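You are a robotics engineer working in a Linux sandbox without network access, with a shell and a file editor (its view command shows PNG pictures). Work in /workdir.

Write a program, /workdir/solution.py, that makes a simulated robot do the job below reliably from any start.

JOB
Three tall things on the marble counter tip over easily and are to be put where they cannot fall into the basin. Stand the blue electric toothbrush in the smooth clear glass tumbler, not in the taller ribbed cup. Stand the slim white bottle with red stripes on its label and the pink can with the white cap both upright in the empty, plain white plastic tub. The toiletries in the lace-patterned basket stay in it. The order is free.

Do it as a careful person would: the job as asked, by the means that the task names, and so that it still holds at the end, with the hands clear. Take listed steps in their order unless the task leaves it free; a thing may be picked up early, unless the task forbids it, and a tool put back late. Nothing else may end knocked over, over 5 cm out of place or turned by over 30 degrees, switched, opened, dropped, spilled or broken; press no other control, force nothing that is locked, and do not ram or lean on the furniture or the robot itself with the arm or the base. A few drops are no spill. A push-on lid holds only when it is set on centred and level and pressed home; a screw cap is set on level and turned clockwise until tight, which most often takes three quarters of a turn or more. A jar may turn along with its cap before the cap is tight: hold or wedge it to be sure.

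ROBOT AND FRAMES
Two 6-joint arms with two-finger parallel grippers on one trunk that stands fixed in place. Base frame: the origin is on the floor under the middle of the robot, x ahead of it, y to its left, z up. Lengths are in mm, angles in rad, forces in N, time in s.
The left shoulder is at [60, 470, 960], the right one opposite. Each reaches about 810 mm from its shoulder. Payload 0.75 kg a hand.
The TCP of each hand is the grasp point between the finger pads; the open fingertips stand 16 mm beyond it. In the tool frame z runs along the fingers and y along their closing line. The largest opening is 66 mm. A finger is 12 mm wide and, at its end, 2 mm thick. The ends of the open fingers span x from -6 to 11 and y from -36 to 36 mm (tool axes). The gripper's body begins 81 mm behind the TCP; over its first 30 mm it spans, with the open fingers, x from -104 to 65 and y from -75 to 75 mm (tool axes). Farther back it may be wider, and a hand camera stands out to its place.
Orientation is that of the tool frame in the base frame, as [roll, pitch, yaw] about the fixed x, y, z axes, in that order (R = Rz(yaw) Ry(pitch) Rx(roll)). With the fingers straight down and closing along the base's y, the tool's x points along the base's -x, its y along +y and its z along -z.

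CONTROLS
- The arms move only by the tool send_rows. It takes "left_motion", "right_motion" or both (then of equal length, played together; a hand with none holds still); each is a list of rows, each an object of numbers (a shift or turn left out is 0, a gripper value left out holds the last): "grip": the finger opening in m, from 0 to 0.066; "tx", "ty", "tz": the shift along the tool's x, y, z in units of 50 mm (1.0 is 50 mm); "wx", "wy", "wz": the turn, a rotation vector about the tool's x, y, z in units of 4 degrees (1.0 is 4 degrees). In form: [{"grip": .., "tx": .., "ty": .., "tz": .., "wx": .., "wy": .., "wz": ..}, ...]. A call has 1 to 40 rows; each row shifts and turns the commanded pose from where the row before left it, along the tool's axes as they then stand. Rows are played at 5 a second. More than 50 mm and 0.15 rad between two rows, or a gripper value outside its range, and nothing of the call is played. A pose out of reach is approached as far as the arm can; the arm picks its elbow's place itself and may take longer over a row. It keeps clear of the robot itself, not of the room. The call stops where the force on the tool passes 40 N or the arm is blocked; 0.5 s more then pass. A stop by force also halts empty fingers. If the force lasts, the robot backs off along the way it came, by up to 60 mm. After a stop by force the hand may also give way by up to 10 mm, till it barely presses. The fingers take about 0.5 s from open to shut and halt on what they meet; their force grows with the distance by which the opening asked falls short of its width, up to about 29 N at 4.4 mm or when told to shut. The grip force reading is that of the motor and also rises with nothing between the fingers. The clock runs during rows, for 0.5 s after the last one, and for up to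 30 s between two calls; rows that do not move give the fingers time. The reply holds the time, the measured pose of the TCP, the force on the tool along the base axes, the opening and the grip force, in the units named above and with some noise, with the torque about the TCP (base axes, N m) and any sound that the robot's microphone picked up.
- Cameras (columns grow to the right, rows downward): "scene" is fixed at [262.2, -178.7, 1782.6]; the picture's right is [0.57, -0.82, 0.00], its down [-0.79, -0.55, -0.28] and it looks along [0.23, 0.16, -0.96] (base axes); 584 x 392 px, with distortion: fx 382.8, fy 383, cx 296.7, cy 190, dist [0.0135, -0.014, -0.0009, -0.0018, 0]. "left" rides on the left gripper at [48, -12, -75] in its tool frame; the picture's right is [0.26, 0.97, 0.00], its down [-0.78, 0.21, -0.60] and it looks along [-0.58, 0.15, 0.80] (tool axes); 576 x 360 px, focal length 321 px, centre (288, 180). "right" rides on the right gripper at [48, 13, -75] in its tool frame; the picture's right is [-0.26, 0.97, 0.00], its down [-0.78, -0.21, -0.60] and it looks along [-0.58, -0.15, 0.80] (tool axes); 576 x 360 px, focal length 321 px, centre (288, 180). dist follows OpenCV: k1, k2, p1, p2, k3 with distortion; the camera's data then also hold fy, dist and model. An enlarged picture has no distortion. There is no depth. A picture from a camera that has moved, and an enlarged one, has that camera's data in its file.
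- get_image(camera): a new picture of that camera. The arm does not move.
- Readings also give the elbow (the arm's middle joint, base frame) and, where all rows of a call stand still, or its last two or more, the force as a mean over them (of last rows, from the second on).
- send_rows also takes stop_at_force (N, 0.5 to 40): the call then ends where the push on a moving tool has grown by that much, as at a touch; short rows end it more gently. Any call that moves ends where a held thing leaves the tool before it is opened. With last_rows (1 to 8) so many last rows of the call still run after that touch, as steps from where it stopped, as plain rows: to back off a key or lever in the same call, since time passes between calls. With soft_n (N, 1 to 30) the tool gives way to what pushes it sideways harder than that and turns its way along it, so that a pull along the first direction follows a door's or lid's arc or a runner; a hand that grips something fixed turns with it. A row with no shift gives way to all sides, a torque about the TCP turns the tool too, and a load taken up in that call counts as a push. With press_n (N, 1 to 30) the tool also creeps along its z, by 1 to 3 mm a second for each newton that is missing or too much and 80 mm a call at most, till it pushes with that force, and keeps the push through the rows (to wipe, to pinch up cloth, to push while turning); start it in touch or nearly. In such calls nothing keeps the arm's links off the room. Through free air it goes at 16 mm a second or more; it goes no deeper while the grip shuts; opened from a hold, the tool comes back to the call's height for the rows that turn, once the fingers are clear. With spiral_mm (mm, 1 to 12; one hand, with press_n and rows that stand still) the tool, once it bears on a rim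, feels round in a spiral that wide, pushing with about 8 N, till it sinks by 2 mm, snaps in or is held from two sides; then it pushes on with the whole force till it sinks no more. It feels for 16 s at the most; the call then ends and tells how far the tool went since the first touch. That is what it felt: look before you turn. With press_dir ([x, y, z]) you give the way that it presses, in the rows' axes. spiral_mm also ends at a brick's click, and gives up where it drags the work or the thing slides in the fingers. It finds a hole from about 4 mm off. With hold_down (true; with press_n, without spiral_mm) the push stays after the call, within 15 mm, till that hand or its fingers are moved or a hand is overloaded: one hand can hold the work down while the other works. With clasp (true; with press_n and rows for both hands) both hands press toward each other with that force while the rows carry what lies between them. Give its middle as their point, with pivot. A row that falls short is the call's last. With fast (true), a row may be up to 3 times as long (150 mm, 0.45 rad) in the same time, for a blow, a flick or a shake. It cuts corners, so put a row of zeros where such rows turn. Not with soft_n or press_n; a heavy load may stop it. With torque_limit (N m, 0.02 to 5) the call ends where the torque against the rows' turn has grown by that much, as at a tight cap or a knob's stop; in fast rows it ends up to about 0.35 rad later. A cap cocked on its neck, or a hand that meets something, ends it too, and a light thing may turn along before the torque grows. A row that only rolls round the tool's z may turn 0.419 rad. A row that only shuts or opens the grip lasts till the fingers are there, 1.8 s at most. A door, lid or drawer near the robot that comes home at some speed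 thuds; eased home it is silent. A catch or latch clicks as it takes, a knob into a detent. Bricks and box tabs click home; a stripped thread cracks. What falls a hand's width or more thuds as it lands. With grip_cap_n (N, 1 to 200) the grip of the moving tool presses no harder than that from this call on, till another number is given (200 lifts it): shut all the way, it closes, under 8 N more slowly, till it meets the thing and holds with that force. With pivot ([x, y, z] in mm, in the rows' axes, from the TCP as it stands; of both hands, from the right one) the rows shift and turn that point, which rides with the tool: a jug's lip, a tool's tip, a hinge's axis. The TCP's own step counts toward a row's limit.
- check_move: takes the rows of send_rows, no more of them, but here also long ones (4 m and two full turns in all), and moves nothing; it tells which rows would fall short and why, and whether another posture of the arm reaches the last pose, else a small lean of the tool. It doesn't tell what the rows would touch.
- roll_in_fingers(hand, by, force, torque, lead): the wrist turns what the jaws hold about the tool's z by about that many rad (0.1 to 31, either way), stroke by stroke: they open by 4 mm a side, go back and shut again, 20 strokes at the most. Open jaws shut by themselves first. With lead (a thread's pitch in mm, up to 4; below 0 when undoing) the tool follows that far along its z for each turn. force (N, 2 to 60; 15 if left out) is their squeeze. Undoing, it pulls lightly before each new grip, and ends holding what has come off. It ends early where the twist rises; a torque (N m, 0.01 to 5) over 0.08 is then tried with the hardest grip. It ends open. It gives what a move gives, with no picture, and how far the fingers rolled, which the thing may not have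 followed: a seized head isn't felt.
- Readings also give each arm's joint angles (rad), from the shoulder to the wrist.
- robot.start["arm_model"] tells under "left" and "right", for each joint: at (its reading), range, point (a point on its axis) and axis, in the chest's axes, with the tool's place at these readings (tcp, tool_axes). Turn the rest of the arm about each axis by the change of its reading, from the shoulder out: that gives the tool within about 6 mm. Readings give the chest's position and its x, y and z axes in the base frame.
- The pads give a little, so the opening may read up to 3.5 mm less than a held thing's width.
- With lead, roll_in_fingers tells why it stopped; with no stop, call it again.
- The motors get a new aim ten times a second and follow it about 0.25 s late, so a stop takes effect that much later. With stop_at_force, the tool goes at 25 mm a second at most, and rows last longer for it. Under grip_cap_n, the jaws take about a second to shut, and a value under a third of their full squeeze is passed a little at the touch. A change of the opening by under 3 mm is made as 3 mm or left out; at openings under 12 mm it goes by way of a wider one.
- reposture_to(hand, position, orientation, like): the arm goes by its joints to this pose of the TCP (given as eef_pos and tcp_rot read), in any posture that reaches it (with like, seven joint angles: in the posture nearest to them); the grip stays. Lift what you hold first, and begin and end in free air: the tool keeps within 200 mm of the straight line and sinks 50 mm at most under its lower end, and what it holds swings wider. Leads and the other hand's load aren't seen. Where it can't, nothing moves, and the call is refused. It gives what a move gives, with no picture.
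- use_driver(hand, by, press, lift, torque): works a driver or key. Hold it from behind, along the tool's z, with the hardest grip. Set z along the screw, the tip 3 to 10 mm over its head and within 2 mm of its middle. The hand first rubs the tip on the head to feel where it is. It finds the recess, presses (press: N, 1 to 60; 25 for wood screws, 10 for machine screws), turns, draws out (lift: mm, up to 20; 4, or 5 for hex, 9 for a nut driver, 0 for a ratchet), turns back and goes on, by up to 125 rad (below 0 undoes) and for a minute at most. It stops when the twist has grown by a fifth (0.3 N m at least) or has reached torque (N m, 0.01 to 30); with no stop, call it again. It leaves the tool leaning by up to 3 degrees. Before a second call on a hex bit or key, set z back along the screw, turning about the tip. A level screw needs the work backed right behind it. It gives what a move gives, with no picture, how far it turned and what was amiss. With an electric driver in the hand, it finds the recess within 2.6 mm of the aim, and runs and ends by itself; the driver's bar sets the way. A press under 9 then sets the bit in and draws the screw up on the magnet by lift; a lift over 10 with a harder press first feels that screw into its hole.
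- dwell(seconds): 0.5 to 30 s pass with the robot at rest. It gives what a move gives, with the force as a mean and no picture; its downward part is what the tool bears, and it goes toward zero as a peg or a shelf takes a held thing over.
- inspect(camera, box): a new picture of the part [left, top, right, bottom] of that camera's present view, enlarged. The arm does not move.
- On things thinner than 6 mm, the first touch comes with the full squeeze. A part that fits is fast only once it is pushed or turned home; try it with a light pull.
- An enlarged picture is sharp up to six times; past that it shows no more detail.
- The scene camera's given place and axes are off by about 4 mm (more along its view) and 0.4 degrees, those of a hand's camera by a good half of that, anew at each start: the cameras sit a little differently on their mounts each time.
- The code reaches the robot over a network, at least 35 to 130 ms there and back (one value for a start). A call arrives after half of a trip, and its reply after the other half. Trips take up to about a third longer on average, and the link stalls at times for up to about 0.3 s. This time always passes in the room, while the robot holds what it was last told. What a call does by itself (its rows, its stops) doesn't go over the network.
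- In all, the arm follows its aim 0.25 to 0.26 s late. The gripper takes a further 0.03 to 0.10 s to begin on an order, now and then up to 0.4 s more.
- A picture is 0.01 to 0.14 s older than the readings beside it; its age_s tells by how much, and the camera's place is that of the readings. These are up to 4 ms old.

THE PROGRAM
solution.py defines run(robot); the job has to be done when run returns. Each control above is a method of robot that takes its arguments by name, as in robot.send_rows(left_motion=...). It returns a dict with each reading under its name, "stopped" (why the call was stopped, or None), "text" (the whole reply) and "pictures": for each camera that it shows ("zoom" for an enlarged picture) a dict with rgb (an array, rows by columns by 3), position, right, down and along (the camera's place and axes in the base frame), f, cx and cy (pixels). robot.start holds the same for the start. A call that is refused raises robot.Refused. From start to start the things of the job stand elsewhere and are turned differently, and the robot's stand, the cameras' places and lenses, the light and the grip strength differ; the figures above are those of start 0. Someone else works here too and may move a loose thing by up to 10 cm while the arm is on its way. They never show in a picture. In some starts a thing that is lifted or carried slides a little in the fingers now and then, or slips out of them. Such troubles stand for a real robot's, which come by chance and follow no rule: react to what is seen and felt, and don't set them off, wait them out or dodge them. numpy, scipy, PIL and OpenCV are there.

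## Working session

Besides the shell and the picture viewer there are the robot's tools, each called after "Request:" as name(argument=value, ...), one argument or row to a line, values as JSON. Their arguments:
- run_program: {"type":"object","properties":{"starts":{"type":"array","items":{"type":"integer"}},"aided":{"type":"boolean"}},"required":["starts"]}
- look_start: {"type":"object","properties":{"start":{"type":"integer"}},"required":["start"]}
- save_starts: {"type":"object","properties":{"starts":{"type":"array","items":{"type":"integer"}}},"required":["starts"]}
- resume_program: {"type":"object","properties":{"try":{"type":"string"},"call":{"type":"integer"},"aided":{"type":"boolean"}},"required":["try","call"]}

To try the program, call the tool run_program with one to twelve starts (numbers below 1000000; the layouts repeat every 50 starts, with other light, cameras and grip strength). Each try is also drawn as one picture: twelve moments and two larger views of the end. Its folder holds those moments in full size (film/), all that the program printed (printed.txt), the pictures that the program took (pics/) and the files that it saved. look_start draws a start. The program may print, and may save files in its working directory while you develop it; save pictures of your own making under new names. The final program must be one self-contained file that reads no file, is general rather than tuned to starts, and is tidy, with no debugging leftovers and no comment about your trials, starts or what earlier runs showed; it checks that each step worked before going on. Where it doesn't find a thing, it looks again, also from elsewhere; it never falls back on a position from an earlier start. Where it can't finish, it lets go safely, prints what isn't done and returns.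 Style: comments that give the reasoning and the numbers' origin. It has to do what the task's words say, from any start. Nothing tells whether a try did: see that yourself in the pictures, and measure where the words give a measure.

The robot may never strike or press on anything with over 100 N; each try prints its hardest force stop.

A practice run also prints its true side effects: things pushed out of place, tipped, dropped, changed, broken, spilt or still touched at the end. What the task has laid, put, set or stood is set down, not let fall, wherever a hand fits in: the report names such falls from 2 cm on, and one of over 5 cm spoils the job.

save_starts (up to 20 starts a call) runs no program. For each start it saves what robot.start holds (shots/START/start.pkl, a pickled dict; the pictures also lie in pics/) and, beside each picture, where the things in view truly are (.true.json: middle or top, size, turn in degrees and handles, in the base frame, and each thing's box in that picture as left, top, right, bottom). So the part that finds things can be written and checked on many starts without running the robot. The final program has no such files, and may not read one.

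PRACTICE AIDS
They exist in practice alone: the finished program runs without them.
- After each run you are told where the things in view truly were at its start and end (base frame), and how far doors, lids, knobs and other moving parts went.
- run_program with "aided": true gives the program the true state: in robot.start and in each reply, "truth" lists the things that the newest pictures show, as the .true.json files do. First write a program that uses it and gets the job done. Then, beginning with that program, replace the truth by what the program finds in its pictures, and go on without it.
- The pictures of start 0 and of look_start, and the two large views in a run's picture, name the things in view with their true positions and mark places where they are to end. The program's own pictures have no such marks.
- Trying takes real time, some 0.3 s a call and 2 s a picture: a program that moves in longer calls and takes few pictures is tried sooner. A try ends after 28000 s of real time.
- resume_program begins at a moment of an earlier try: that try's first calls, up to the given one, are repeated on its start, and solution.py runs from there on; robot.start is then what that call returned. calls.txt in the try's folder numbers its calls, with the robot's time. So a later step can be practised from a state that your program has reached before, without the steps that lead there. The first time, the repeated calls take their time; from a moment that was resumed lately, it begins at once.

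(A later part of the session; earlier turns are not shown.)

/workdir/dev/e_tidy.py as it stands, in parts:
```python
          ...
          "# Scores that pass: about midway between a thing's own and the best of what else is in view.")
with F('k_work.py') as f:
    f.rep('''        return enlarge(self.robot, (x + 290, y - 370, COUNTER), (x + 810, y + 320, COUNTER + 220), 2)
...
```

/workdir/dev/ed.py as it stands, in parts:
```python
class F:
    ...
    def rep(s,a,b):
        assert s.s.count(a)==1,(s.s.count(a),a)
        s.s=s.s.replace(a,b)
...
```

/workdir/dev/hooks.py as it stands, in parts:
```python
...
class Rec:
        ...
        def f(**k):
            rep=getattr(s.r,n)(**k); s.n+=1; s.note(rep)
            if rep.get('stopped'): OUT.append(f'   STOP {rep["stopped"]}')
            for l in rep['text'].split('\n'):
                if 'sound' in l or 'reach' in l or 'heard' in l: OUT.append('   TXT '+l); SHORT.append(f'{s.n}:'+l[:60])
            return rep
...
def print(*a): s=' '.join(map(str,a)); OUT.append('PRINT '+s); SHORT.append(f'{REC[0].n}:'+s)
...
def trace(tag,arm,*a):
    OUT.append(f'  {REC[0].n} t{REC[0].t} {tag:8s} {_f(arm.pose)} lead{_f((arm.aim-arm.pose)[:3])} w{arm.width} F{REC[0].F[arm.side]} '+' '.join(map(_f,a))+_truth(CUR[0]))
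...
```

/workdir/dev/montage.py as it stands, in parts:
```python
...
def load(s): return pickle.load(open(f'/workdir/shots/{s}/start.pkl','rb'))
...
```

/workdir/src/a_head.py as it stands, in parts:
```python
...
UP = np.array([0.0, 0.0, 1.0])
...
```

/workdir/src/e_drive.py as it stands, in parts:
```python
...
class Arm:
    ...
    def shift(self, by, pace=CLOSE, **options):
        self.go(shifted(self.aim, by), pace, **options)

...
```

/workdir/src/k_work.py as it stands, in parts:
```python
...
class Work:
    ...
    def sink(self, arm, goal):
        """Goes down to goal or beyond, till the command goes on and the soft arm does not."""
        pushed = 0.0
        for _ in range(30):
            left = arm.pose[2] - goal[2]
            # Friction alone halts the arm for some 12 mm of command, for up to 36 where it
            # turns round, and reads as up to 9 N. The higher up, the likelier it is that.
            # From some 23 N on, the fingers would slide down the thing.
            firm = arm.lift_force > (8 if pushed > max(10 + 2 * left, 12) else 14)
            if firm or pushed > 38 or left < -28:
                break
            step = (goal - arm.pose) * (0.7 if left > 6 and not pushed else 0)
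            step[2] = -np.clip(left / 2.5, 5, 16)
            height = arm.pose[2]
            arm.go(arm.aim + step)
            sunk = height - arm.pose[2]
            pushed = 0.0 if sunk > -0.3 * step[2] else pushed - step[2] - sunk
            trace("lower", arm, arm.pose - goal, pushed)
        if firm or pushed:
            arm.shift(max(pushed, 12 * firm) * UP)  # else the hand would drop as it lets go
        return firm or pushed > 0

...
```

```bash
cd /workdir; cat > dev/tilt.py <<'E'
import sys,glob,pickle
for p in sorted(glob.glob(f'/workdir/runs/{sys.argv[1]}_*'),key=lambda p:int(p.split('start')[-1])):
    L=pickle.load(open(p+'/log.pkl','rb')); e=L[-1]
    print(p[-3:],e['tag'],{k:(e['truth'][k]['tilt'],k in e['now']) for k in ('brush','bottle','can')})
E
python dev/tilt.py 020; awk '/JOB can/{c++} c==1' runs/020_start134/trace.txt | cut -c1-210 | head -60
```

```text
125 survey {'brush': (0, True), 'bottle': (0, True), 'can': (0, True)}
126 survey {'brush': (0, True), 'bottle': (0, True), 'can': (0, True)}
127 survey {'brush': (0, True), 'bottle': (0, True), 'can': (0, True)}
128 survey {'brush': (0, True), 'bottle': (0, True), 'can': (0, True)}
129 survey {'brush': (0, True), 'bottle': (0, True), 'can': (0, True)}
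130 survey {'brush': (0, True), 'bottle': (0, True), 'can': (0, True)}
131 survey {'brush': (0, True), 'bottle': (0, True), 'can': (0, True)}
132 survey {'brush': (0, True), 'bottle': (0, True), 'can': (0, True)}
133 survey {'brush': (0, True), 'bottle': (0, True), 'can': (0, True)}
134 survey {'brush': (0, True), 'bottle': (0, True), 'can': (0, True)}
135 survey {'brush': (0, True), 'bottle': (0, True), 'can': (0, True)}
150 survey {'brush': (0, True), 'bottle': (0, True), 'can': (0, True)}
JOB can right 0.39 [ 712.  -113.  1035.    22.5   24.     0. ] [ 441.1  -11.2 1039.     0.    24.     0. ] 140 can@[441.1 -11.2 899. ] ax[0. 0.] T[713.0, -117.0, 985.0] tilt 0 z[895.0, 1075.0]
way 38.12 [212.   38.1] T[713.0, -117.0, 985.0] tilt 0 z[895.0, 1075.0]
glass 0.40 glass@[ 534.  -176.4  895. ] ax[0. 0.] True T[534.0, -180.0, 941.0] tilt 0 z[895.0, 987.0]
tub 0.90 tub@[473.5  -9.9 895. ] ax[0. 0.] yaw114 False T[474.0, -14.0, 934.0] tilt 0 z[895.0, 973.0]
found 0 brush@[ 405.3 -131.2  895. ] ax[0. 0.] 0.69 bottle@[506.7 -10.1 899. ] ax[0. 0.] 0.46 can@[ 711.9 -113.1  895. ] ax[0. 0.] 1.04 T[713.0, -117.0, 985.0] tilt 0 z[895.0, 1075.0]
can 1.04 can@[ 711.9 -113.1  895. ] ax[0. 0.] T[713.0, -117.0, 985.0] tilt 0 z[895.0, 1075.0]
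found 0 brush@[ 405.3 -131.2  895. ] ax[0. 0.] 0.69 bottle@[506.7 -10.1 899. ] ax[0. 0.] 0.46 T[713.0, -117.0, 985.0] tilt 0 z[895.0, 1075.0]
brush 0.69 brush@[ 405.3 -131.2  895. ] ax[0. 0.] T[405.0, -134.0, 1002.0] tilt 0 z[895.0, 1110.0]
found 0 bottle@[506.7 -10.1 899. ] ax[0. 0.] 0.46 T[713.0, -117.0, 985.0] tilt 0 z[895.0, 1075.0]
bottle 0.46 bottle@[506.7 -10.1 899. ] ax[0. 0.] T[507.0, -14.0, 970.0] tilt 0 z[899.0, 1041.0]
sight 0.42 can@[ 718.7 -119.5  887.3] ax[-0.7  1.7] [ 5.1 -2.4 -7.7] T[713.0, -117.0, 985.0] tilt 0 z[895.0, 1075.0]
  60 t99.6 approach [ 644.4 -140.8 1043.1   22.3   24.6   -0.9] lead[-0.2 -0.2  7.5] w65.9 F[2.3, 1.3, 5.9] [ 72.7  25.4 -15.8   0.2  -0.6  -0.9] T[713.0, -117.0, 985.0] tilt 0 z[895.0, 1075.0]
sight 0.41 can@[ 718.7 -117.2  887. ] ax[-0.2  1.5] [ 1.1  2.  -0.3] T[713.0, -117.0, 985.0] tilt 0 z[895.0, 1075.0]
  62 t108.9 approach [ 678.  -130.6 1035.    22.8   24.5   -1.5] lead[ 0.7 -0.3  8.5] w65.9 F[-18.2, -11.6, -2.4] [40.1 17.2 -8.  -0.3 -0.5  0. ] T[713.0, -117.0, 985.0] tilt 0 z[895.0, 1075.0]
sight 0.40 can@[ 716.7 -118.4  887.7] ax[1.1 2.6] [1.3 1.3 0.6] T[713.0, -117.0, 985.0] tilt 0 z[895.0, 1075.0]
  64 t111.1 approach [ 703.5 -119.7 1029.2   22.4   23.8   -1.9] lead[0.8 0.2 9.6] w65.9 F[-21.8, -14.4, -3.2] [16.   7.6 -1.7  0.2  0.2 -0.1] T[713.0, -117.0, 985.0] tilt 0 z[895.0, 1075.0]
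sight 0.40 can@[ 720.1 -117.7  888.5] ax[-0.   2.6] [0.6 0.8 0.8] T[713.0, -117.0, 985.0] tilt 0 z[895.0, 1075.0]
  66 t113.1 approach [ 719.9 -111.8 1027.2   22.4   23.9   -1.8] lead[ 0.3 -0.2  9.9] w65.9 F[-25.3, -16.6, -2.8] [ 0.1  0.4  1.2  0.1  0.1 -0.6] T[713.0, -117.0, 985.0] tilt 0 z[895.0, 1075.0]
  67 t116.7 shut     [ 720.7 -111.7 1028.    22.6   24.    -1.9] lead[-0.5 -0.2  9.1] w42.9 F[-20.3, -12.8, 0.2]  T[713.0, -117.0, 985.0] tilt 0 z[895.0, 1075.0]
  68 t118.4 rise     [ 716.3 -114.2 1028.3   22.7   26.2   -2. ] lead[-3.5 -2.2 38.8] w42.9 F[7.3, 3.4, -3.9]  T[710.0, -119.0, 985.0] tilt 1 z[895.0, 1076.0]
  69 t120.2 rise     [ 714.6 -115.8 1048.8   22.6   25.    -2.1] lead[-4.9 -2.5 48. ] w44.2 F[2.7, 2.1, -7.4]  T[710.0, -120.0, 986.0] tilt 2 z[895.0, 1077.0]
hold 0.30 21.33 [ 0.2 -0.7 -0.5] 44.20 T[710.0, -120.0, 986.0] tilt 2 z[895.0, 1077.0]
TROUBLE the can slid in the fingers 0 T[710.0, -120.0, 986.0] tilt 2 z[895.0, 1077.0]
  71 t121.8 lower    [ 714.6 -116.  1048.8   22.5   24.7   -2.1] lead[-4.9 -2.3 43. ] w43.2 F[31.4, 20.2, 3.6] [-5.2 -4.5  0.3  0.   0.8 -0.3] 5.24 T[710.0, -120.0, 986.0] tilt 2 z[895.0, 1077.0]
  72 t123.0 lower    [ 714.3 -116.2 1049.2   22.5   24.3   -2.1] lead[-4.6 -2.1 37.6] w43.2 F[29.4, 19.3, 4.6] [-5.5 -4.7  0.7  0.   0.4 -0.3] 10.64 T[710.0, -120.0, 986.0] tilt 3 z[895.0, 1077.0]
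  73 t124.2 lower    [ 714.2 -116.4 1049.2   22.5   23.7   -2. ] lead[-4.5 -1.9 32.6] w43.2 F[27.3, 17.5, 4.6] [-5.6 -4.9  0.7  0.  -0.1 -0.2] 15.64 T[710.0, -120.0, 986.0] tilt 3 z[895.0, 1077.0]
  74 t125.4 lower    [ 713.1 -117.  1049.2   22.5   23.2   -2. ] lead[-3.4 -1.3 27.6] w43.2 F[25.9, 18.3, 5.6] [-6.7 -5.5  0.7 -0.  -0.7 -0.2] 20.64 T[710.0, -121.0, 986.0] tilt 3 z[895.0, 1077.0]
  75 t126.6 lower    [ 713.2 -117.  1049.2   22.5   22.8   -2. ] lead[-3.5 -1.3 22.6] w43.2 F[24.5, 16.6, 6.2] [-6.6 -5.5  0.7 -0.  -1.1 -0.2] 25.64 T[710.0, -121.0, 986.0] tilt 3 z[895.0, 1077.0]
  76 t127.8 lower    [ 712.6 -117.2 1049.3   22.6   22.2   -2. ] lead[-2.9 -1.1 17.5] w43.2 F[23.5, 15.0, 7.3] [-7.2 -5.7  0.8  0.1 -1.7 -0.2] 30.74 T[709.0, -121.0, 986.0] tilt 3 z[895.0, 1078.0]
  77 t129.0 lower    [ 711.5 -118.  1049.3   22.7   21.7   -1.9] lead[-1.8 -0.3 12.5] w43.2 F[22.6, 15.0, 7.9] [-8.3 -6.5  0.8  0.2 -2.1 -0.1] 35.74 T[709.0, -121.0, 986.0] tilt 4 z[895.0, 1078.0]
  78 t130.2 lower    [ 711.1 -118.4 1049.5   22.5   21.5   -1.9] lead[-1.4  0.1  7.3] w43.2 F[12.7, 9.7, 7.8] [-8.7 -6.9  1.   0.  -2.4 -0.1] 40.94 T[708.0, -121.0, 986.0] tilt 4 z[895.0, 1078.0]
hold 0.31 21.17 [ 0.2 -0.6 -0.3] 43.20 T[707.0, -122.0, 1018.0] tilt 4 z[927.0, 1110.0]
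PRINT the can does not come to rest at its place
  81 t133.9 lower    [ 710.6 -118.9 1068.3   22.4   22.7   -1.8] lead[-0.9  0.6 16.3] w43.2 F[7.4, 5.7, 4.6] [ 0.   0.1 20.  -0.1  0.2  0. ] 0.00 T[707.0, -122.0, 1005.0] tilt 4 z[913.0, 1097.0]
  82 t135.1 lower    [ 710.5 -119.3 1060.    22.4   22.7   -1.9] lead[-0.8  0.9 16.6] w43.2 F[7.8, 4.9, 3.6] [-0.1 -0.3 11.7 -0.1  0.2 -0. ] 0.00 T[708.0, -123.0, 997.0] tilt 3 z[905.0, 1088.0]
  83 t136.3 lower    [ 711.3 -119.8 1054.3   22.1   22.4   -1.9] lead[-1.6  1.6 17.3] w43.2 F[1.7, -0.5, 2.8] [ 0.7 -0.8  6.  -0.4 -0.1 -0. ] 0.00 T[708.0, -123.0, 991.0] tilt 4 z[899.0, 1083.0]
  84 t137.5 lower    [ 710.9 -118.8 1051.7   22.4   22.5   -1.6] lead[-1.7  1.1 14.9] w43.2 F[2.2, 2.0, 2.6] [ 0.3  0.2  3.4 -0.  -0.1  0.2] 0.00 T[708.0, -122.0, 988.0] tilt 4 z[897.0, 1080.0]
  85 t138.8 lower    [ 711.  -118.3 1049.2   22.6   22.    -1.8] lead[-1.8  0.6 12.4] w43.2 F[15.5, 9.6, 7.9] [ 0.4  0.7  0.9  0.1 -0.5  0.1] 0.00 T[708.0, -121.0, 986.0] tilt 3 z[895.0, 1078.0]
  86 t140.0 lower    [ 710.5 -118.4 1049.1   22.8   20.9   -1.8] lead[-1.3  0.7  7.5] w43.2 F[20.3, 14.5, 8.8] [-0.1  0.6  0.8  0.3 -1.6  0. ] 4.90 T[707.0, -121.0, 986.0] tilt 3 z[895.0, 1078.0]
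  87 t141.2 lower    [ 710.4 -118.5 1049.4   22.8   20.4   -1.8] lead[-1.2  0.8  2.2] w43.2 F[19.5, 13.2, 10.8] [-0.2  0.5  1.1  0.4 -2.1  0.1] 10.20 T[707.0, -121.0, 986.0] tilt 3 z[895.0, 1078.0]
  88 t142.3 lower    [ 710.2 -118.8 1049.4   22.9   20.    -1.7] lead[-1.   1.1 -2.8] w43.2 F[18.6, 12.8, 11.5] [-0.4  0.2  1.1  0.5 -2.5  0.1] 15.20 T[707.0, -121.0, 986.0] tilt 4 z[894.0, 1078.0]
  90 t147.2 open     [ 708.8 -118.8 1050.6   22.8   21.7   -1.5] lead[ 0.4  1.1 11.2] w65.9 F[10.6, 8.9, 4.5]  T[712.0, -119.0, 985.0] tilt 0 z[895.0, 1075.0]
  91 t150.0 back     [ 645.8 -146.6 1051.6   22.5   23.6   -1.9] lead[-4.7  0.6 32. ] w65.9 F[17.0, 12.5, -1.5]  T[712.0, -119.0, 985.0] tilt 0 z[895.0, 1075.0]
PRINT the can slid in the fingers; looking again
way 40.84 [ 40.8 217.9] T[712.0, -119.0, 985.0] tilt 0 z[895.0, 1075.0]
glass 0.90 glass@[ 534.1 -176.7  895. ] ax[0. 0.] False T[534.0, -180.0, 941.0] tilt 0 z[895.0, 987.0]
tub 0.93 tub@[473.4  -9.9 895. ] ax[0. 0.] yaw114 False T[474.0, -14.0, 934.0] tilt 0 z[895.0, 973.0]
found 0 brush@[ 404.9 -130.6  895. ] ax[0. 0.] 0.66 bottle@[506.8 -10.1 899. ] ax[0. 0.] 0.46 can@[ 710.6 -115.3  895. ] ax[0. 0.] 0.98 T[712.0, -119.0, 985.0] tilt 0 z[895.0, 1075.0]
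can 0.98 can@[ 710.6 -115.3  895. ] ax[0. 0.] T[712.0, -119.0, 985.0] tilt 0 z[895.0, 1075.0]
found 0 brush@[ 404.9 -130.6  895. ] ax[0. 0.] 0.66 bottle@[506.7 -10.2 899. ] ax[0. 0.] 0.46 T[712.0, -119.0, 985.0] tilt 0 z[895.0, 1075.0]
brush 0.66 brush@[ 404.9 -130.6  895. ] ax[0. 0.] T[405.0, -134.0, 1002.0] tilt 0 z[895.0, 1110.0]
found 0 bottle@[506.8 -10.1 899. ] ax[0. 0.] 0.46 T[712.0, -119.0, 985.0] tilt 0 z[895.0, 1075.0]
bottle 0.46 bottle@[506.8 -10.1 899. ] ax[0. 0.] T[507.0, -14.0, 970.0] tilt 0 z[899.0, 1041.0]
```

```bash
cd /workdir; cat > dev/relief.py <<'E'
import sys,glob,re,numpy as np
R=[]
for r in sys.argv[1:]:
  for p in sorted(glob.glob(f'/workdir/runs/{r}_*/trace.txt')):
    last=None
    for l in open(p):
        w=l.split()
        if len(w)>2 and w[2] in('lower','open'):
            z=float(re.search(r'\[([^\]]*)\]',l)[1].split()[2])
            if w[2]=='lower':
                m=re.search(r'F\[([^\]]*)\] \[([^\]]*)\] (\S+)',l); last=(z,float(m[3]),float(m[1].split(',')[2]),float(m[2].split()[2]),w[0],l[l.find('tilt'):].strip())
            elif last: R.append((z-last[0],*last[1:],p.split('/')[-2])); last=None
a=np.array([r[:4] for r in R]); print(len(a)); print(np.percentile(a,[0,1,10,50,90,99,100],axis=0).round(1))
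for r in sorted(R)[:5]+sorted(R)[-12:]: print(round(r[0],1),*r[1:])
E
python dev/relief.py 012 013 015 016 017 018 020
```

```text
287
[[ -4.9   9.    8.1 -13.6]
 [ -4.7   9.8   8.3  -5.4]
 [ -3.   13.7   9.2  -2.7]
 [ -0.6  14.7  12.4  -0.1]
 [  2.3  19.9  15.8   3.2]
 [ 11.5  30.6  18.3   9. ]
 [ 24.1  43.6  20.3  35.3]]
-4.9 14.5 12.8 -1.8 93 tilt 3 z[899.0, 1043.0] 018_start102
-4.8 14.5 16.6 -1.2 43 tilt 1 z[907.0, 1122.0] 017_start67
-4.8 15.3 15.2 -2.0 99 tilt 1 z[907.0, 1123.0] 015_start11
-4.7 13.88 17.0 35.3 158 tilt 15 z[894.0, 1043.0] 017_start67
-4.4 14.6 15.1 -0.8 159 tilt 0 z[907.0, 1122.0] 012_start35
6.9 25.55 10.0 1.7 29 tilt 2 z[895.0, 1111.0] 020_start131
7.6 24.4 9.6 -0.7 269 tilt 1 z[899.0, 1080.0] 016_start66
8.5 35.3 9.3 0.7 79 tilt 1 z[895.0, 1076.0] 017_start66
8.9 24.9 9.3 -2.0 337 tilt 7 z[894.0, 1080.0] 017_start71
9.0 24.92 9.9 -0.5 125 tilt 1 z[895.0, 1038.0] 013_start58
10.1 24.7 9.0 -2.2 208 tilt 3 z[899.0, 1081.0] 012_start52
10.3 28.5 9.6 8.8 87 tilt 11 z[897.0, 1086.0] 016_start71
10.5 30.3 8.7 0.1 76 tilt 2 z[895.0, 1076.0] 017_start70
11.2 24.0 8.7 -0.2 136 tilt 1 z[907.0, 1123.0] 018_start105
13.0 24.4 9.2 0.9 46 tilt 1 z[899.0, 1080.0] 016_start72
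14.0 19.79 9.7 0.8 33 tilt 2 z[895.0, 1038.0] 015_start6
24.1 28.7 8.7 -1.9 32 tilt 3 z[895.0, 1077.0] 015_start8
```

```bash
cd /workdir/dev; cat > e_relief.py <<'E'
from ed import F
with F('k_work.py') as f:
    f.rep('''        if firm or pushed:
            arm.shift(max(pushed, 12 * firm) * UP)  # else the hand would drop as it lets go
''','''        # The push is eased, else the hand would drop as it lets go; but only until the hand
        # stirs, since what went into friction would lift the thing again.
        height = arm.pose[2]
        for _ in range(round(max(pushed, 12 * firm) / 6)):
            if arm.pose[2] < height + 1.5:
                arm.shift(6 * UP)
''')
E
python e_relief.py; cd ..; python dev/build.py dev
```

```text
1971 lines
```

Request:
run_program(
  starts=[151,152,153,154,155,156,157,158,159,160,161,162],
  aided=true,
)

```text
start 151: the program ran to its end; ended at 213 s after 150 calls; force stops 0; side effects: none; picture: runs/021_start151/film.png
truly, at the start (base frame, mm): electric toothbrush middle [427.0, -193.0, 1002.0], turned -39.0 degrees; tooth glass top [554.0, -197.0, 907.0], turned -71.0 degrees; colour developer bottle middle [537.0, 179.0, 966.0], turned -51.0 degrees; white plastic tub top [475.0, -22.0, 899.0], turned -72.0 degrees; hair mousse can middle [680.0, -154.0, 985.0], turned 167.0 degrees; electric toothbrush head middle [419.0, -202.0, 1103.0], turned to -0.0 degrees (shut 0.0, open 360.0); electric toothbrush button middle [415.0, -208.0, 985.0], slid to -0.0 (shut 0.0, open 4.0); white plastic tub middle [475.0, -22.0, 934.0], turned -72.0 degrees; tooth glass middle [554.0, -197.0, 941.0], turned -71.0 degrees
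truly, at the end (base frame, mm): electric toothbrush middle [548.0, -201.0, 1014.0], turned -45.0 degrees; tooth glass top [554.0, -197.0, 907.0], turned -71.0 degrees; colour developer bottle middle [500.0, -2.0, 970.0], turned -78.0 degrees; white plastic tub top [475.0, -22.0, 899.0], turned -72.0 degrees; hair mousse can middle [448.0, -45.0, 989.0], turned 166.0 degrees; electric toothbrush head middle [539.0, -209.0, 1115.0], turned to 0.0 degrees (shut 0.0, open 360.0); electric toothbrush button middle [534.0, -214.0, 997.0], slid to -0.0 (shut 0.0, open 4.0); white plastic tub middle [475.0, -22.0, 934.0], turned -72.0 degrees
truly, parts that move: electric toothbrush head turns from 0 (shut) to 360 (open) degrees: -0 at the start, -0 to -0 on the way, 0 at the end; electric toothbrush button slides from 0 (shut) to 4 (open) mm: -0 at the start, -0 to -0 on the way, -0 at the end; basin hot tap turns from 0 (shut) to 180 (open) degrees: 0 at the start, 0 to 0 on the way, 0 at the end; basin plug rod slides from 0 (shut) to 20 (open) mm: -0 at the start, -0 to -0 on the way, -0 at the end; basin plug slides from 0 (shut) to 8 (open) mm: 8 at the start, 8 to 8 on the way, 8 at the end
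cpu 74

start 152: the program ran to its end; ended at 293 s after 196 calls; force stops 0; side effects: none; picture: runs/021_start152/film.png
truly, at the start (base frame, mm): electric toothbrush middle [484.0, -145.0, 1002.0], turned 158.0 degrees; tooth glass top [596.0, -186.0, 907.0], turned 178.0 degrees; colour developer bottle middle [522.0, 149.0, 966.0], turned -61.0 degrees; white plastic tub top [443.0, -32.0, 899.0], turned -175.0 degrees; hair mousse can middle [617.0, 90.0, 985.0], turned -42.0 degrees; white plastic tub middle [443.0, -32.0, 934.0], turned -175.0 degrees; electric toothbrush head middle [488.0, -134.0, 1103.0], turned to -0.0 degrees (shut 0.0, open 360.0)
truly, at the end (base frame, mm): electric toothbrush middle [599.0, -187.0, 1014.0], turned 148.0 degrees; colour developer bottle middle [458.0, -60.0, 970.0], turned -92.0 degrees; hair mousse can middle [430.0, 0.0, 989.0], turned -61.0 degrees; white plastic tub middle [443.0, -32.0, 934.0], turned -175.0 degrees
truly, parts that move: electric toothbrush head turns from 0 (shut) to 360 (open) degrees: -0 at the start, -10.8 to 3 on the way, -8.6 at the end; electric toothbrush button slides from 0 (shut) to 4 (open) mm: -0 at the start, -0 to -0 on the way, -0 at the end; basin plug slides from 0 (shut) to 8 (open) mm: 8 at the start, 8 to 8 on the way, 8 at the end; basin hot tap turns from 0 (shut) to 180 (open) degrees: 0 at the start, 0 to 0 on the way, 0 at the end
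cpu 86 52:the brush does not come to rest at its place; looking again

start 153: the program ran to its end; ended at 214 s after 152 calls; force stops 0; side effects: none; picture: runs/021_start153/film.png
truly, at the start (base frame, mm): electric toothbrush middle [501.0, -188.0, 1002.0], turned 62.0 degrees; tooth glass top [594.0, -190.0, 907.0], turned 47.0 degrees; colour developer bottle middle [603.0, 161.0, 966.0], turned -61.0 degrees; white plastic tub top [479.0, -26.0, 899.0], turned -27.0 degrees; hair mousse can middle [650.0, -74.0, 985.0], turned 89.0 degrees; white plastic tub middle [479.0, -26.0, 934.0], turned -27.0 degrees; washing machine half load key middle [181.0, -779.0, 768.0], slid to -0.0 (shut 0.0, open 4.0); electric toothbrush head middle [512.0, -194.0, 1103.0], turned to -0.0 degrees (shut 0.0, open 360.0)
truly, at the end (base frame, mm): electric toothbrush middle [594.0, -192.0, 1014.0], turned 61.0 degrees; colour developer bottle middle [472.0, 4.0, 970.0], turned -123.0 degrees; hair mousse can middle [478.0, -62.0, 989.0], turned 82.0 degrees; door thumb turn middle [-267.0, -358.0, 1007.0], turned to -0.0 degrees (shut 0.0, open 90.0); white plastic tub middle [479.0, -26.0, 934.0], turned -27.0 degrees
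truly, parts that move: washing machine half load key slides from 0 (shut) to 4 (open) mm: -0 at the start, -0 to -0 on the way, -0 at the end; electric toothbrush head turns from 0 (shut) to 360 (open) degrees: -0 at the start, -0 to -0 on the way, 0 at the end; door thumb turn turns from 0 (shut) to 90 (open) degrees: -0 at the start, -0 to -0 on the way, -0 at the end; electric toothbrush button slides from 0 (shut) to 4 (open) mm: -0 at the start, -0 to -0 on the way, -0 at the end; basin hot tap turns from 0 (shut) to 180 (open) degrees: 0 at the start, 0 to 0 on the way, 0 at the end; basin plug slides from 0 (shut) to 8 (open) mm: 8 at the start, 8 to 8 on the way, 8 at the end
cpu 61

start 154: the program ran to its end; ended at 223 s after 154 calls; force stops 0; side effects: none; picture: runs/021_start154/film.png
truly, at the start (base frame, mm): electric toothbrush middle [409.0, -206.0, 1002.0], turned -44.0 degrees; tooth glass top [528.0, -238.0, 907.0], turned -168.0 degrees; colour developer bottle middle [622.0, 191.0, 966.0], turned 95.0 degrees; white plastic tub top [454.0, -75.0, 899.0], turned 125.0 degrees; hair mousse can middle [696.0, -189.0, 985.0], turned -64.0 degrees; electric toothbrush head middle [401.0, -215.0, 1103.0], turned to -0.0 degrees (shut 0.0, open 360.0); electric toothbrush button middle [396.0, -220.0, 985.0], slid to -0.0 (shut 0.0, open 4.0); white plastic tub middle [454.0, -75.0, 934.0], turned 125.0 degrees; tooth glass middle [528.0, -238.0, 941.0], turned -168.0 degrees; hair gel tube middle [712.0, 14.0, 1015.0], turned -135.0 degrees; deodorant stick middle [714.0, 93.0, 985.0], turned -110.0 degrees
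truly, at the end (base frame, mm): electric toothbrush middle [529.0, -240.0, 1014.0], turned -57.0 degrees; colour developer bottle middle [476.0, -48.0, 970.0], turned 35.0 degrees; hair mousse can middle [438.0, -99.0, 989.0], turned -59.0 degrees; electric toothbrush head middle [519.0, -247.0, 1115.0], turned to 0.0 degrees (shut 0.0, open 360.0); white plastic tub middle [454.0, -75.0, 934.0], turned 125.0 degrees; electric toothbrush button middle [513.0, -251.0, 997.0], slid to -0.0 (shut 0.0, open 4.0)
truly, parts that move: electric toothbrush head turns from 0 (shut) to 360 (open) degrees: -0 at the start, -0 to -0 on the way, 0 at the end; electric toothbrush button slides from 0 (shut) to 4 (open) mm: -0 at the start, -0 to -0 on the way, -0 at the end; basin hot tap turns from 0 (shut) to 180 (open) degrees: 0 at the start, 0 to 0 on the way, 0 at the end; basin plug rod slides from 0 (shut) to 20 (open) mm: -0 at the start, -0 to -0 on the way, -0 at the end
cpu 79

start 155: the program ran to its end; ended at 347 s after 248 calls; force stops 0; side effects: none; picture: runs/021_start155/film.png
truly, at the start (base frame, mm): electric toothbrush middle [495.0, -209.0, 1002.0], turned -50.0 degrees; tooth glass top [587.0, -181.0, 907.0], turned 98.0 degrees; colour developer bottle middle [575.0, 214.0, 966.0], turned 114.0 degrees; white plastic tub top [459.0, -9.0, 899.0], turned 4.0 degrees; hair mousse can middle [605.0, -53.0, 985.0], turned -25.0 degrees; white plastic tub middle [459.0, -9.0, 934.0], turned 4.0 degrees; electric toothbrush head middle [486.0, -217.0, 1103.0], turned to -0.0 degrees (shut 0.0, open 360.0); washing machine power key middle [222.0, -779.0, 768.0], slid to -0.0 (shut 0.0, open 4.0); electric toothbrush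 button middle [480.0, -221.0, 985.0], slid to -0.0 (shut 0.0, open 4.0)
truly, at the end (base frame, mm): electric toothbrush middle [587.0, -183.0, 1014.0], turned -49.0 degrees; tooth glass top [589.0, -181.0, 907.0], turned 102.0 degrees; colour developer bottle middle [469.0, 26.0, 970.0], turned 86.0 degrees; hair mousse can middle [451.0, -37.0, 989.0], turned -3.0 degrees; white plastic tub middle [459.0, -9.0, 934.0], turned 4.0 degrees; electric toothbrush head middle [578.0, -191.0, 1115.0], turned to 170.4 degrees (shut 0.0, open 360.0)
truly, parts that move: electric toothbrush head turns from 0 (shut) to 360 (open) degrees: -0 at the start, -0 to 170.4 on the way, 170.4 at the end; washing machine power key slides from 0 (shut) to 4 (open) mm: -0 at the start, -0 to -0 on the way, -0 at the end; electric toothbrush button slides from 0 (shut) to 4 (open) mm: -0 at the start, -0 to -0 on the way, -0 at the end; basin hot tap turns from 0 (shut) to 180 (open) degrees: 0 at the start, 0 to 0 on the way, 0 at the end; basin plug slides from 0 (shut) to 8 (open) mm: 8 at the start, 8 to 8 on the way, 8 at the end; basin plug rod slides from 0 (shut) to 20 (open) mm: -0 at the start, -0 to -0 on the way, -0 at the end
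cpu 98 151:the brush does not come to rest at its place; looking again | 195:the brush does not come to rest at its place; looking again

start 156: the program ran to its end; ended at 326 s after 217 calls; force stops 0; side effects: none; picture: runs/021_start156/film.png
truly, at the start (base frame, mm): electric toothbrush middle [454.0, -95.0, 1002.0], turned -87.0 degrees; tooth glass top [564.0, -129.0, 907.0], turned -169.0 degrees; colour developer bottle middle [543.0, 316.0, 966.0], turned 39.0 degrees; white plastic tub top [463.0, 38.0, 899.0], turned -118.0 degrees; hair mousse can middle [684.0, -56.0, 985.0], turned -82.0 degrees; white plastic tub middle [463.0, 38.0, 934.0], turned -118.0 degrees; electric toothbrush head middle [442.0, -96.0, 1103.0], turned to -0.0 degrees (shut 0.0, open 360.0); hair gel tube middle [712.0, 114.0, 1015.0], turned -135.0 degrees; deodorant stick middle [714.0, 193.0, 985.0], turned -110.0 degrees; tooth glass middle [564.0, -129.0, 941.0], turned -169.0 degrees; hair colour box middle [635.0, -995.0, 972.0], turned -172.0 degrees; dental floss card middle [719.0, 258.0, 968.0], turned -95.0 degrees; soap pump middle [775.0, -652.0, 1103.0], slid to -0.0 (shut 0.0, open 13.0)
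truly, at the end (base frame, mm): electric toothbrush middle [563.0, -128.0, 1014.0], turned -95.0 degrees; tooth glass top [564.0, -129.0, 907.0], turned -169.0 degrees; colour developer bottle middle [498.0, 38.0, 970.0], turned -44.0 degrees; hair mousse can middle [434.0, 43.0, 989.0], turned -103.0 degrees; white plastic tub middle [463.0, 38.0, 934.0], turned -118.0 degrees; electric toothbrush head middle [551.0, -127.0, 1115.0], turned to 0.0 degrees (shut 0.0, open 360.0); electric toothbrush button middle [543.0, -127.0, 997.0], slid to -0.0 (shut 0.0, open 4.0)
truly, parts that move: electric toothbrush head turns from 0 (shut) to 360 (open) degrees: -0 at the start, -0 to -0 on the way, 0 at the end; soap pump slides from 0 (shut) to 13 (open) mm: -0 at the start, -0 to -0 on the way, -0 at the end; electric toothbrush button slides from 0 (shut) to 4 (open) mm: -0 at the start, -0 to -0 on the way, -0 at the end; basin hot tap turns from 0 (shut) to 180 (open) degrees: 0 at the start, 0 to 0 on the way, 0 at the end; basin plug rod slides from 0 (shut) to 20 (open) mm: -0 at the start, -0 to -0 on the way, -0 at the end
cpu 87 32:the bottle slid in the fingers; looking again | 113:the can slid in the fingers; looking again

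start 157: the program ran to its end; ended at 205 s after 146 calls; force stops 0; side effects: none; picture: runs/021_start157/film.png
truly, at the start (base frame, mm): electric toothbrush middle [470.0, -155.0, 1002.0], turned -79.0 degrees; colour developer bottle middle [603.0, 102.0, 966.0], turned -165.0 degrees; white plastic tub top [440.0, 22.0, 899.0], turned 93.0 degrees; hair mousse can middle [573.0, 2.0, 985.0], turned 162.0 degrees; white plastic tub middle [440.0, 22.0, 934.0], turned 93.0 degrees; electric toothbrush head middle [458.0, -158.0, 1103.0], turned to -0.0 degrees (shut 0.0, open 360.0); electric toothbrush button middle [451.0, -159.0, 985.0], slid to -0.0 (shut 0.0, open 4.0)
truly, at the end (base frame, mm): electric toothbrush middle [584.0, -157.0, 1014.0], turned -80.0 degrees; tooth glass top [585.0, -153.0, 907.0], turned 45.0 degrees; colour developer bottle middle [403.0, 34.0, 970.0], turned -165.0 degrees; white plastic tub top [440.0, 22.0, 899.0], turned 93.0 degrees; hair mousse can middle [472.0, 11.0, 989.0], turned 161.0 degrees; white plastic tub middle [440.0, 22.0, 934.0], turned 93.0 degrees; electric toothbrush head middle [572.0, -159.0, 1115.0], turned to -0.0 degrees (shut 0.0, open 360.0); electric toothbrush button middle [565.0, -160.0, 997.0], slid to -0.0 (shut 0.0, open 4.0)
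truly, parts that move: electric toothbrush head turns from 0 (shut) to 360 (open) degrees: -0 at the start, -0 to -0 on the way, -0 at the end; electric toothbrush button slides from 0 (shut) to 4 (open) mm: -0 at the start, -0 to -0 on the way, -0 at the end; basin hot tap turns from 0 (shut) to 180 (open) degrees: 0 at the start, 0 to 0 on the way, 0 at the end; basin plug slides from 0 (shut) to 8 (open) mm: 8 at the start, 8 to 8 on the way, 8 at the end; basin plug rod slides from 0 (shut) to 20 (open) mm: -0 at the start, -0 to -0 on the way, -0 at the end
cpu 60

start 158: the program ran to its end; ended at 317 s after 218 calls; force stops 0; side effects: none; picture: runs/021_start158/film.png
truly, at the start (base frame, mm): electric toothbrush middle [432.0, -193.0, 1002.0], turned 5.0 degrees; tooth glass top [547.0, -199.0, 907.0], turned 21.0 degrees; colour developer bottle middle [604.0, 235.0, 966.0], turned -154.0 degrees; white plastic tub top [510.0, 14.0, 899.0], turned 65.0 degrees; hair mousse can middle [692.0, -87.0, 985.0], turned 133.0 degrees; white plastic tub middle [510.0, 14.0, 934.0], turned 65.0 degrees; electric toothbrush head middle [433.0, -205.0, 1103.0], turned to -0.0 degrees (shut 0.0, open 360.0); electric toothbrush button middle [434.0, -212.0, 985.0], slid to -0.0 (shut 0.0, open 4.0); washing machine power key middle [222.0, -779.0, 768.0], slid to -0.0 (shut 0.0, open 4.0); tooth glass middle [547.0, -199.0, 941.0], turned 21.0 degrees
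truly, at the end (base frame, mm): electric toothbrush middle [544.0, -199.0, 1014.0], turned 2.0 degrees; colour developer bottle middle [474.0, 12.0, 970.0], turned 168.0 degrees; white plastic tub top [507.0, 14.0, 899.0], turned 65.0 degrees; hair mousse can middle [549.0, 13.0, 989.0], turned 148.0 degrees; electric toothbrush head middle [544.0, -211.0, 1115.0], turned to -0.0 degrees (shut 0.0, open 360.0); electric toothbrush button middle [544.0, -218.0, 997.0], slid to -0.0 (shut 0.0, open 4.0)
truly, parts that move: electric toothbrush head turns from 0 (shut) to 360 (open) degrees: -0 at the start, -0 to -0 on the way, -0 at the end; electric toothbrush button slides from 0 (shut) to 4 (open) mm: -0 at the start, -0 to -0 on the way, -0 at the end; washing machine power key slides from 0 (shut) to 4 (open) mm: -0 at the start, -0 to -0 on the way, -0 at the end; basin hot tap turns from 0 (shut) to 180 (open) degrees: 0 at the start, 0 to 0 on the way, 0 at the end; basin plug rod slides from 0 (shut) to 20 (open) mm: -0 at the start, -0 to -0 on the way, -0 at the end
cpu 93 37:the can slid in the fingers; looking again | 114:the bottle slid in the fingers; looking again

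start 159: the program ran to its end; ended at 338 s after 217 calls; force stops 0; side effects: none; picture: runs/021_start159/film.png
truly, at the start (base frame, mm): electric toothbrush middle [381.0, -55.0, 1002.0], turned 90.0 degrees; tooth glass top [571.0, -185.0, 907.0], turned 121.0 degrees; colour developer bottle middle [625.0, 108.0, 966.0], turned 101.0 degrees; white plastic tub top [510.0, -33.0, 899.0], turned -173.0 degrees; hair mousse can middle [698.0, -98.0, 985.0], turned 176.0 degrees; electric toothbrush head middle [393.0, -55.0, 1103.0], turned to -0.0 degrees (shut 0.0, open 360.0); electric toothbrush button middle [400.0, -55.0, 985.0], slid to -0.0 (shut 0.0, open 4.0); white plastic tub middle [510.0, -33.0, 934.0], turned -173.0 degrees; tooth glass middle [571.0, -185.0, 941.0], turned 121.0 degrees
truly, at the end (base frame, mm): electric toothbrush middle [571.0, -191.0, 1014.0], turned 68.0 degrees; colour developer bottle middle [518.0, 2.0, 970.0], turned 78.0 degrees; hair mousse can middle [508.0, -54.0, 989.0], turned -163.0 degrees
truly, parts that move: electric toothbrush head turns from 0 (shut) to 360 (open) degrees: -0 at the start, -0 to -0 on the way, 0 at the end; electric toothbrush button slides from 0 (shut) to 4 (open) mm: -0 at the start, -0 to -0 on the way, -0 at the end; basin hot tap turns from 0 (shut) to 180 (open) degrees: 0 at the start, 0 to 0 on the way, 0 at the end; basin plug rod slides from 0 (shut) to 20 (open) mm: -0 at the start, -0 to -0 on the way, -0 at the end
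cpu 93 41:the can slid in the fingers; looking again | 113:the right arm was stopped: stopped in row 5 (right hand): the held thing left the tool; the commanded pose is now the measured one; looking again

start 160: the program ran to its end; ended at 290 s after 177 calls; force stops 0; side effects: none; picture: runs/021_start160/film.png
truly, at the start (base frame, mm): electric toothbrush middle [464.0, -299.0, 1002.0], turned -52.0 degrees; tooth glass top [586.0, -276.0, 907.0], turned 0.0 degrees; colour developer bottle middle [536.0, 133.0, 966.0], turned -48.0 degrees; white plastic tub top [469.0, -150.0, 899.0], turned -1.0 degrees; hair mousse can middle [715.0, -178.0, 985.0], turned -105.0 degrees; electric toothbrush head middle [454.0, -307.0, 1103.0], turned to -0.0 degrees (shut 0.0, open 360.0); electric toothbrush button middle [449.0, -311.0, 985.0], slid to -0.0 (shut 0.0, open 4.0); white plastic tub middle [469.0, -150.0, 934.0], turned -1.0 degrees; tooth glass middle [586.0, -276.0, 941.0], turned 0.0 degrees; deodorant stick middle [714.0, 43.0, 985.0], turned -110.0 degrees; hair gel tube middle [712.0, -36.0, 1015.0], turned -135.0 degrees
truly, at the end (base frame, mm): electric toothbrush middle [588.0, -275.0, 1014.0], turned -52.0 degrees; tooth glass top [586.0, -276.0, 907.0], turned 0.0 degrees; colour developer bottle middle [460.0, -122.0, 970.0], turned -112.0 degrees; white plastic tub top [468.0, -150.0, 899.0], turned -1.0 degrees; hair mousse can middle [480.0, -183.0, 989.0], turned -102.0 degrees; white plastic tub middle [468.0, -151.0, 934.0], turned -1.0 degrees
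truly, parts that move: electric toothbrush head turns from 0 (shut) to 360 (open) degrees: -0 at the start, -0 to -0 on the way, 0 at the end; electric toothbrush button slides from 0 (shut) to 4 (open) mm: -0 at the start, -0 to -0 on the way, -0 at the end; basin hot tap turns from 0 (shut) to 180 (open) degrees: 0 at the start, 0 to 0 on the way, 0 at the end; basin plug slides from 0 (shut) to 8 (open) mm: 8 at the start, 8 to 8 on the way, 8 at the end
cpu 125 122:the left arm was stopped: stopped in row 1 (left hand): the held thing left the tool; the commanded pose is now the measured one; looking again

start 161: the program ran to its end; ended at 236 s after 160 calls; force stops 0; side effects: none; picture: runs/021_start161/film.png
truly, at the start (base frame, mm): electric toothbrush middle [514.0, -247.0, 1002.0], turned -27.0 degrees; tooth glass top [600.0, -210.0, 907.0], turned -180.0 degrees; colour developer bottle middle [577.0, 136.0, 966.0], turned 26.0 degrees; white plastic tub top [466.0, -88.0, 899.0], turned 163.0 degrees; hair mousse can middle [684.0, -210.0, 985.0], turned 14.0 degrees; white plastic tub middle [466.0, -88.0, 934.0], turned 163.0 degrees; electric toothbrush head middle [509.0, -258.0, 1103.0], turned to -0.0 degrees (shut 0.0, open 360.0); electric toothbrush button middle [505.0, -264.0, 985.0], slid to -0.0 (shut 0.0, open 4.0); deodorant stick middle [714.0, 93.0, 985.0], turned -110.0 degrees; hair gel tube middle [712.0, 14.0, 1015.0], turned -135.0 degrees
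truly, at the end (base frame, mm): electric toothbrush middle [600.0, -208.0, 1014.0], turned -27.0 degrees; colour developer bottle middle [489.0, -64.0, 970.0], turned -20.0 degrees; hair mousse can middle [447.0, -117.0, 989.0], turned 15.0 degrees; white plastic tub middle [466.0, -88.0, 934.0], turned 162.0 degrees
truly, parts that move: electric toothbrush head turns from 0 (shut) to 360 (open) degrees: -0 at the start, -0 to -0 on the way, -0 at the end; electric toothbrush button slides from 0 (shut) to 4 (open) mm: -0 at the start, -0 to -0 on the way, -0 at the end; basin hot tap turns from 0 (shut) to 180 (open) degrees: 0 at the start, 0 to 0 on the way, 0 at the end; basin plug rod slides from 0 (shut) to 20 (open) mm: -0 at the start, -0 to -0 on the way, -0 at the end
cpu 58

start 162: the program ran to its end; ended at 222 s after 151 calls; force stops 0; side effects: none; picture: runs/021_start162/film.png
truly, at the start (base frame, mm): electric toothbrush middle [479.0, -229.0, 1002.0], turned -114.0 degrees; tooth glass top [594.0, -240.0, 907.0], turned 136.0 degrees; colour developer bottle middle [488.0, 136.0, 966.0], turned -11.0 degrees; white plastic tub top [441.0, -115.0, 899.0], turned -101.0 degrees; hair mousse can middle [586.0, -63.0, 985.0], turned 95.0 degrees; electric toothbrush head middle [468.0, -224.0, 1103.0], turned to -0.0 degrees (shut 0.0, open 360.0); electric toothbrush button middle [461.0, -221.0, 985.0], slid to -0.0 (shut 0.0, open 4.0); white plastic tub middle [441.0, -115.0, 934.0], turned -101.0 degrees; tooth glass middle [594.0, -240.0, 941.0], turned 136.0 degrees; deodorant stick middle [714.0, 93.0, 985.0], turned -110.0 degrees
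truly, at the end (base frame, mm): electric toothbrush middle [588.0, -240.0, 1014.0], turned -121.0 degrees; colour developer bottle middle [419.0, -94.0, 970.0], turned -48.0 degrees; white plastic tub top [441.0, -115.0, 899.0], turned -101.0 degrees; hair mousse can middle [474.0, -136.0, 989.0], turned 95.0 degrees; white plastic tub middle [441.0, -115.0, 934.0], turned -101.0 degrees; electric toothbrush head middle [578.0, -234.0, 1115.0], turned to 0.0 degrees (shut 0.0, open 360.0)
truly, parts that move: electric toothbrush head turns from 0 (shut) to 360 (open) degrees: -0 at the start, -0 to -0 on the way, 0 at the end; electric toothbrush button slides from 0 (shut) to 4 (open) mm: -0 at the start, -0 to -0 on the way, -0 at the end; basin hot tap turns from 0 (shut) to 180 (open) degrees: 0 at the start, 0 to 0 on the way, 0 at the end; basin plug rod slides from 0 (shut) to 20 (open) mm: -0 at the start, -0 to -0 on the way, -0 at the end
cpu 81
```

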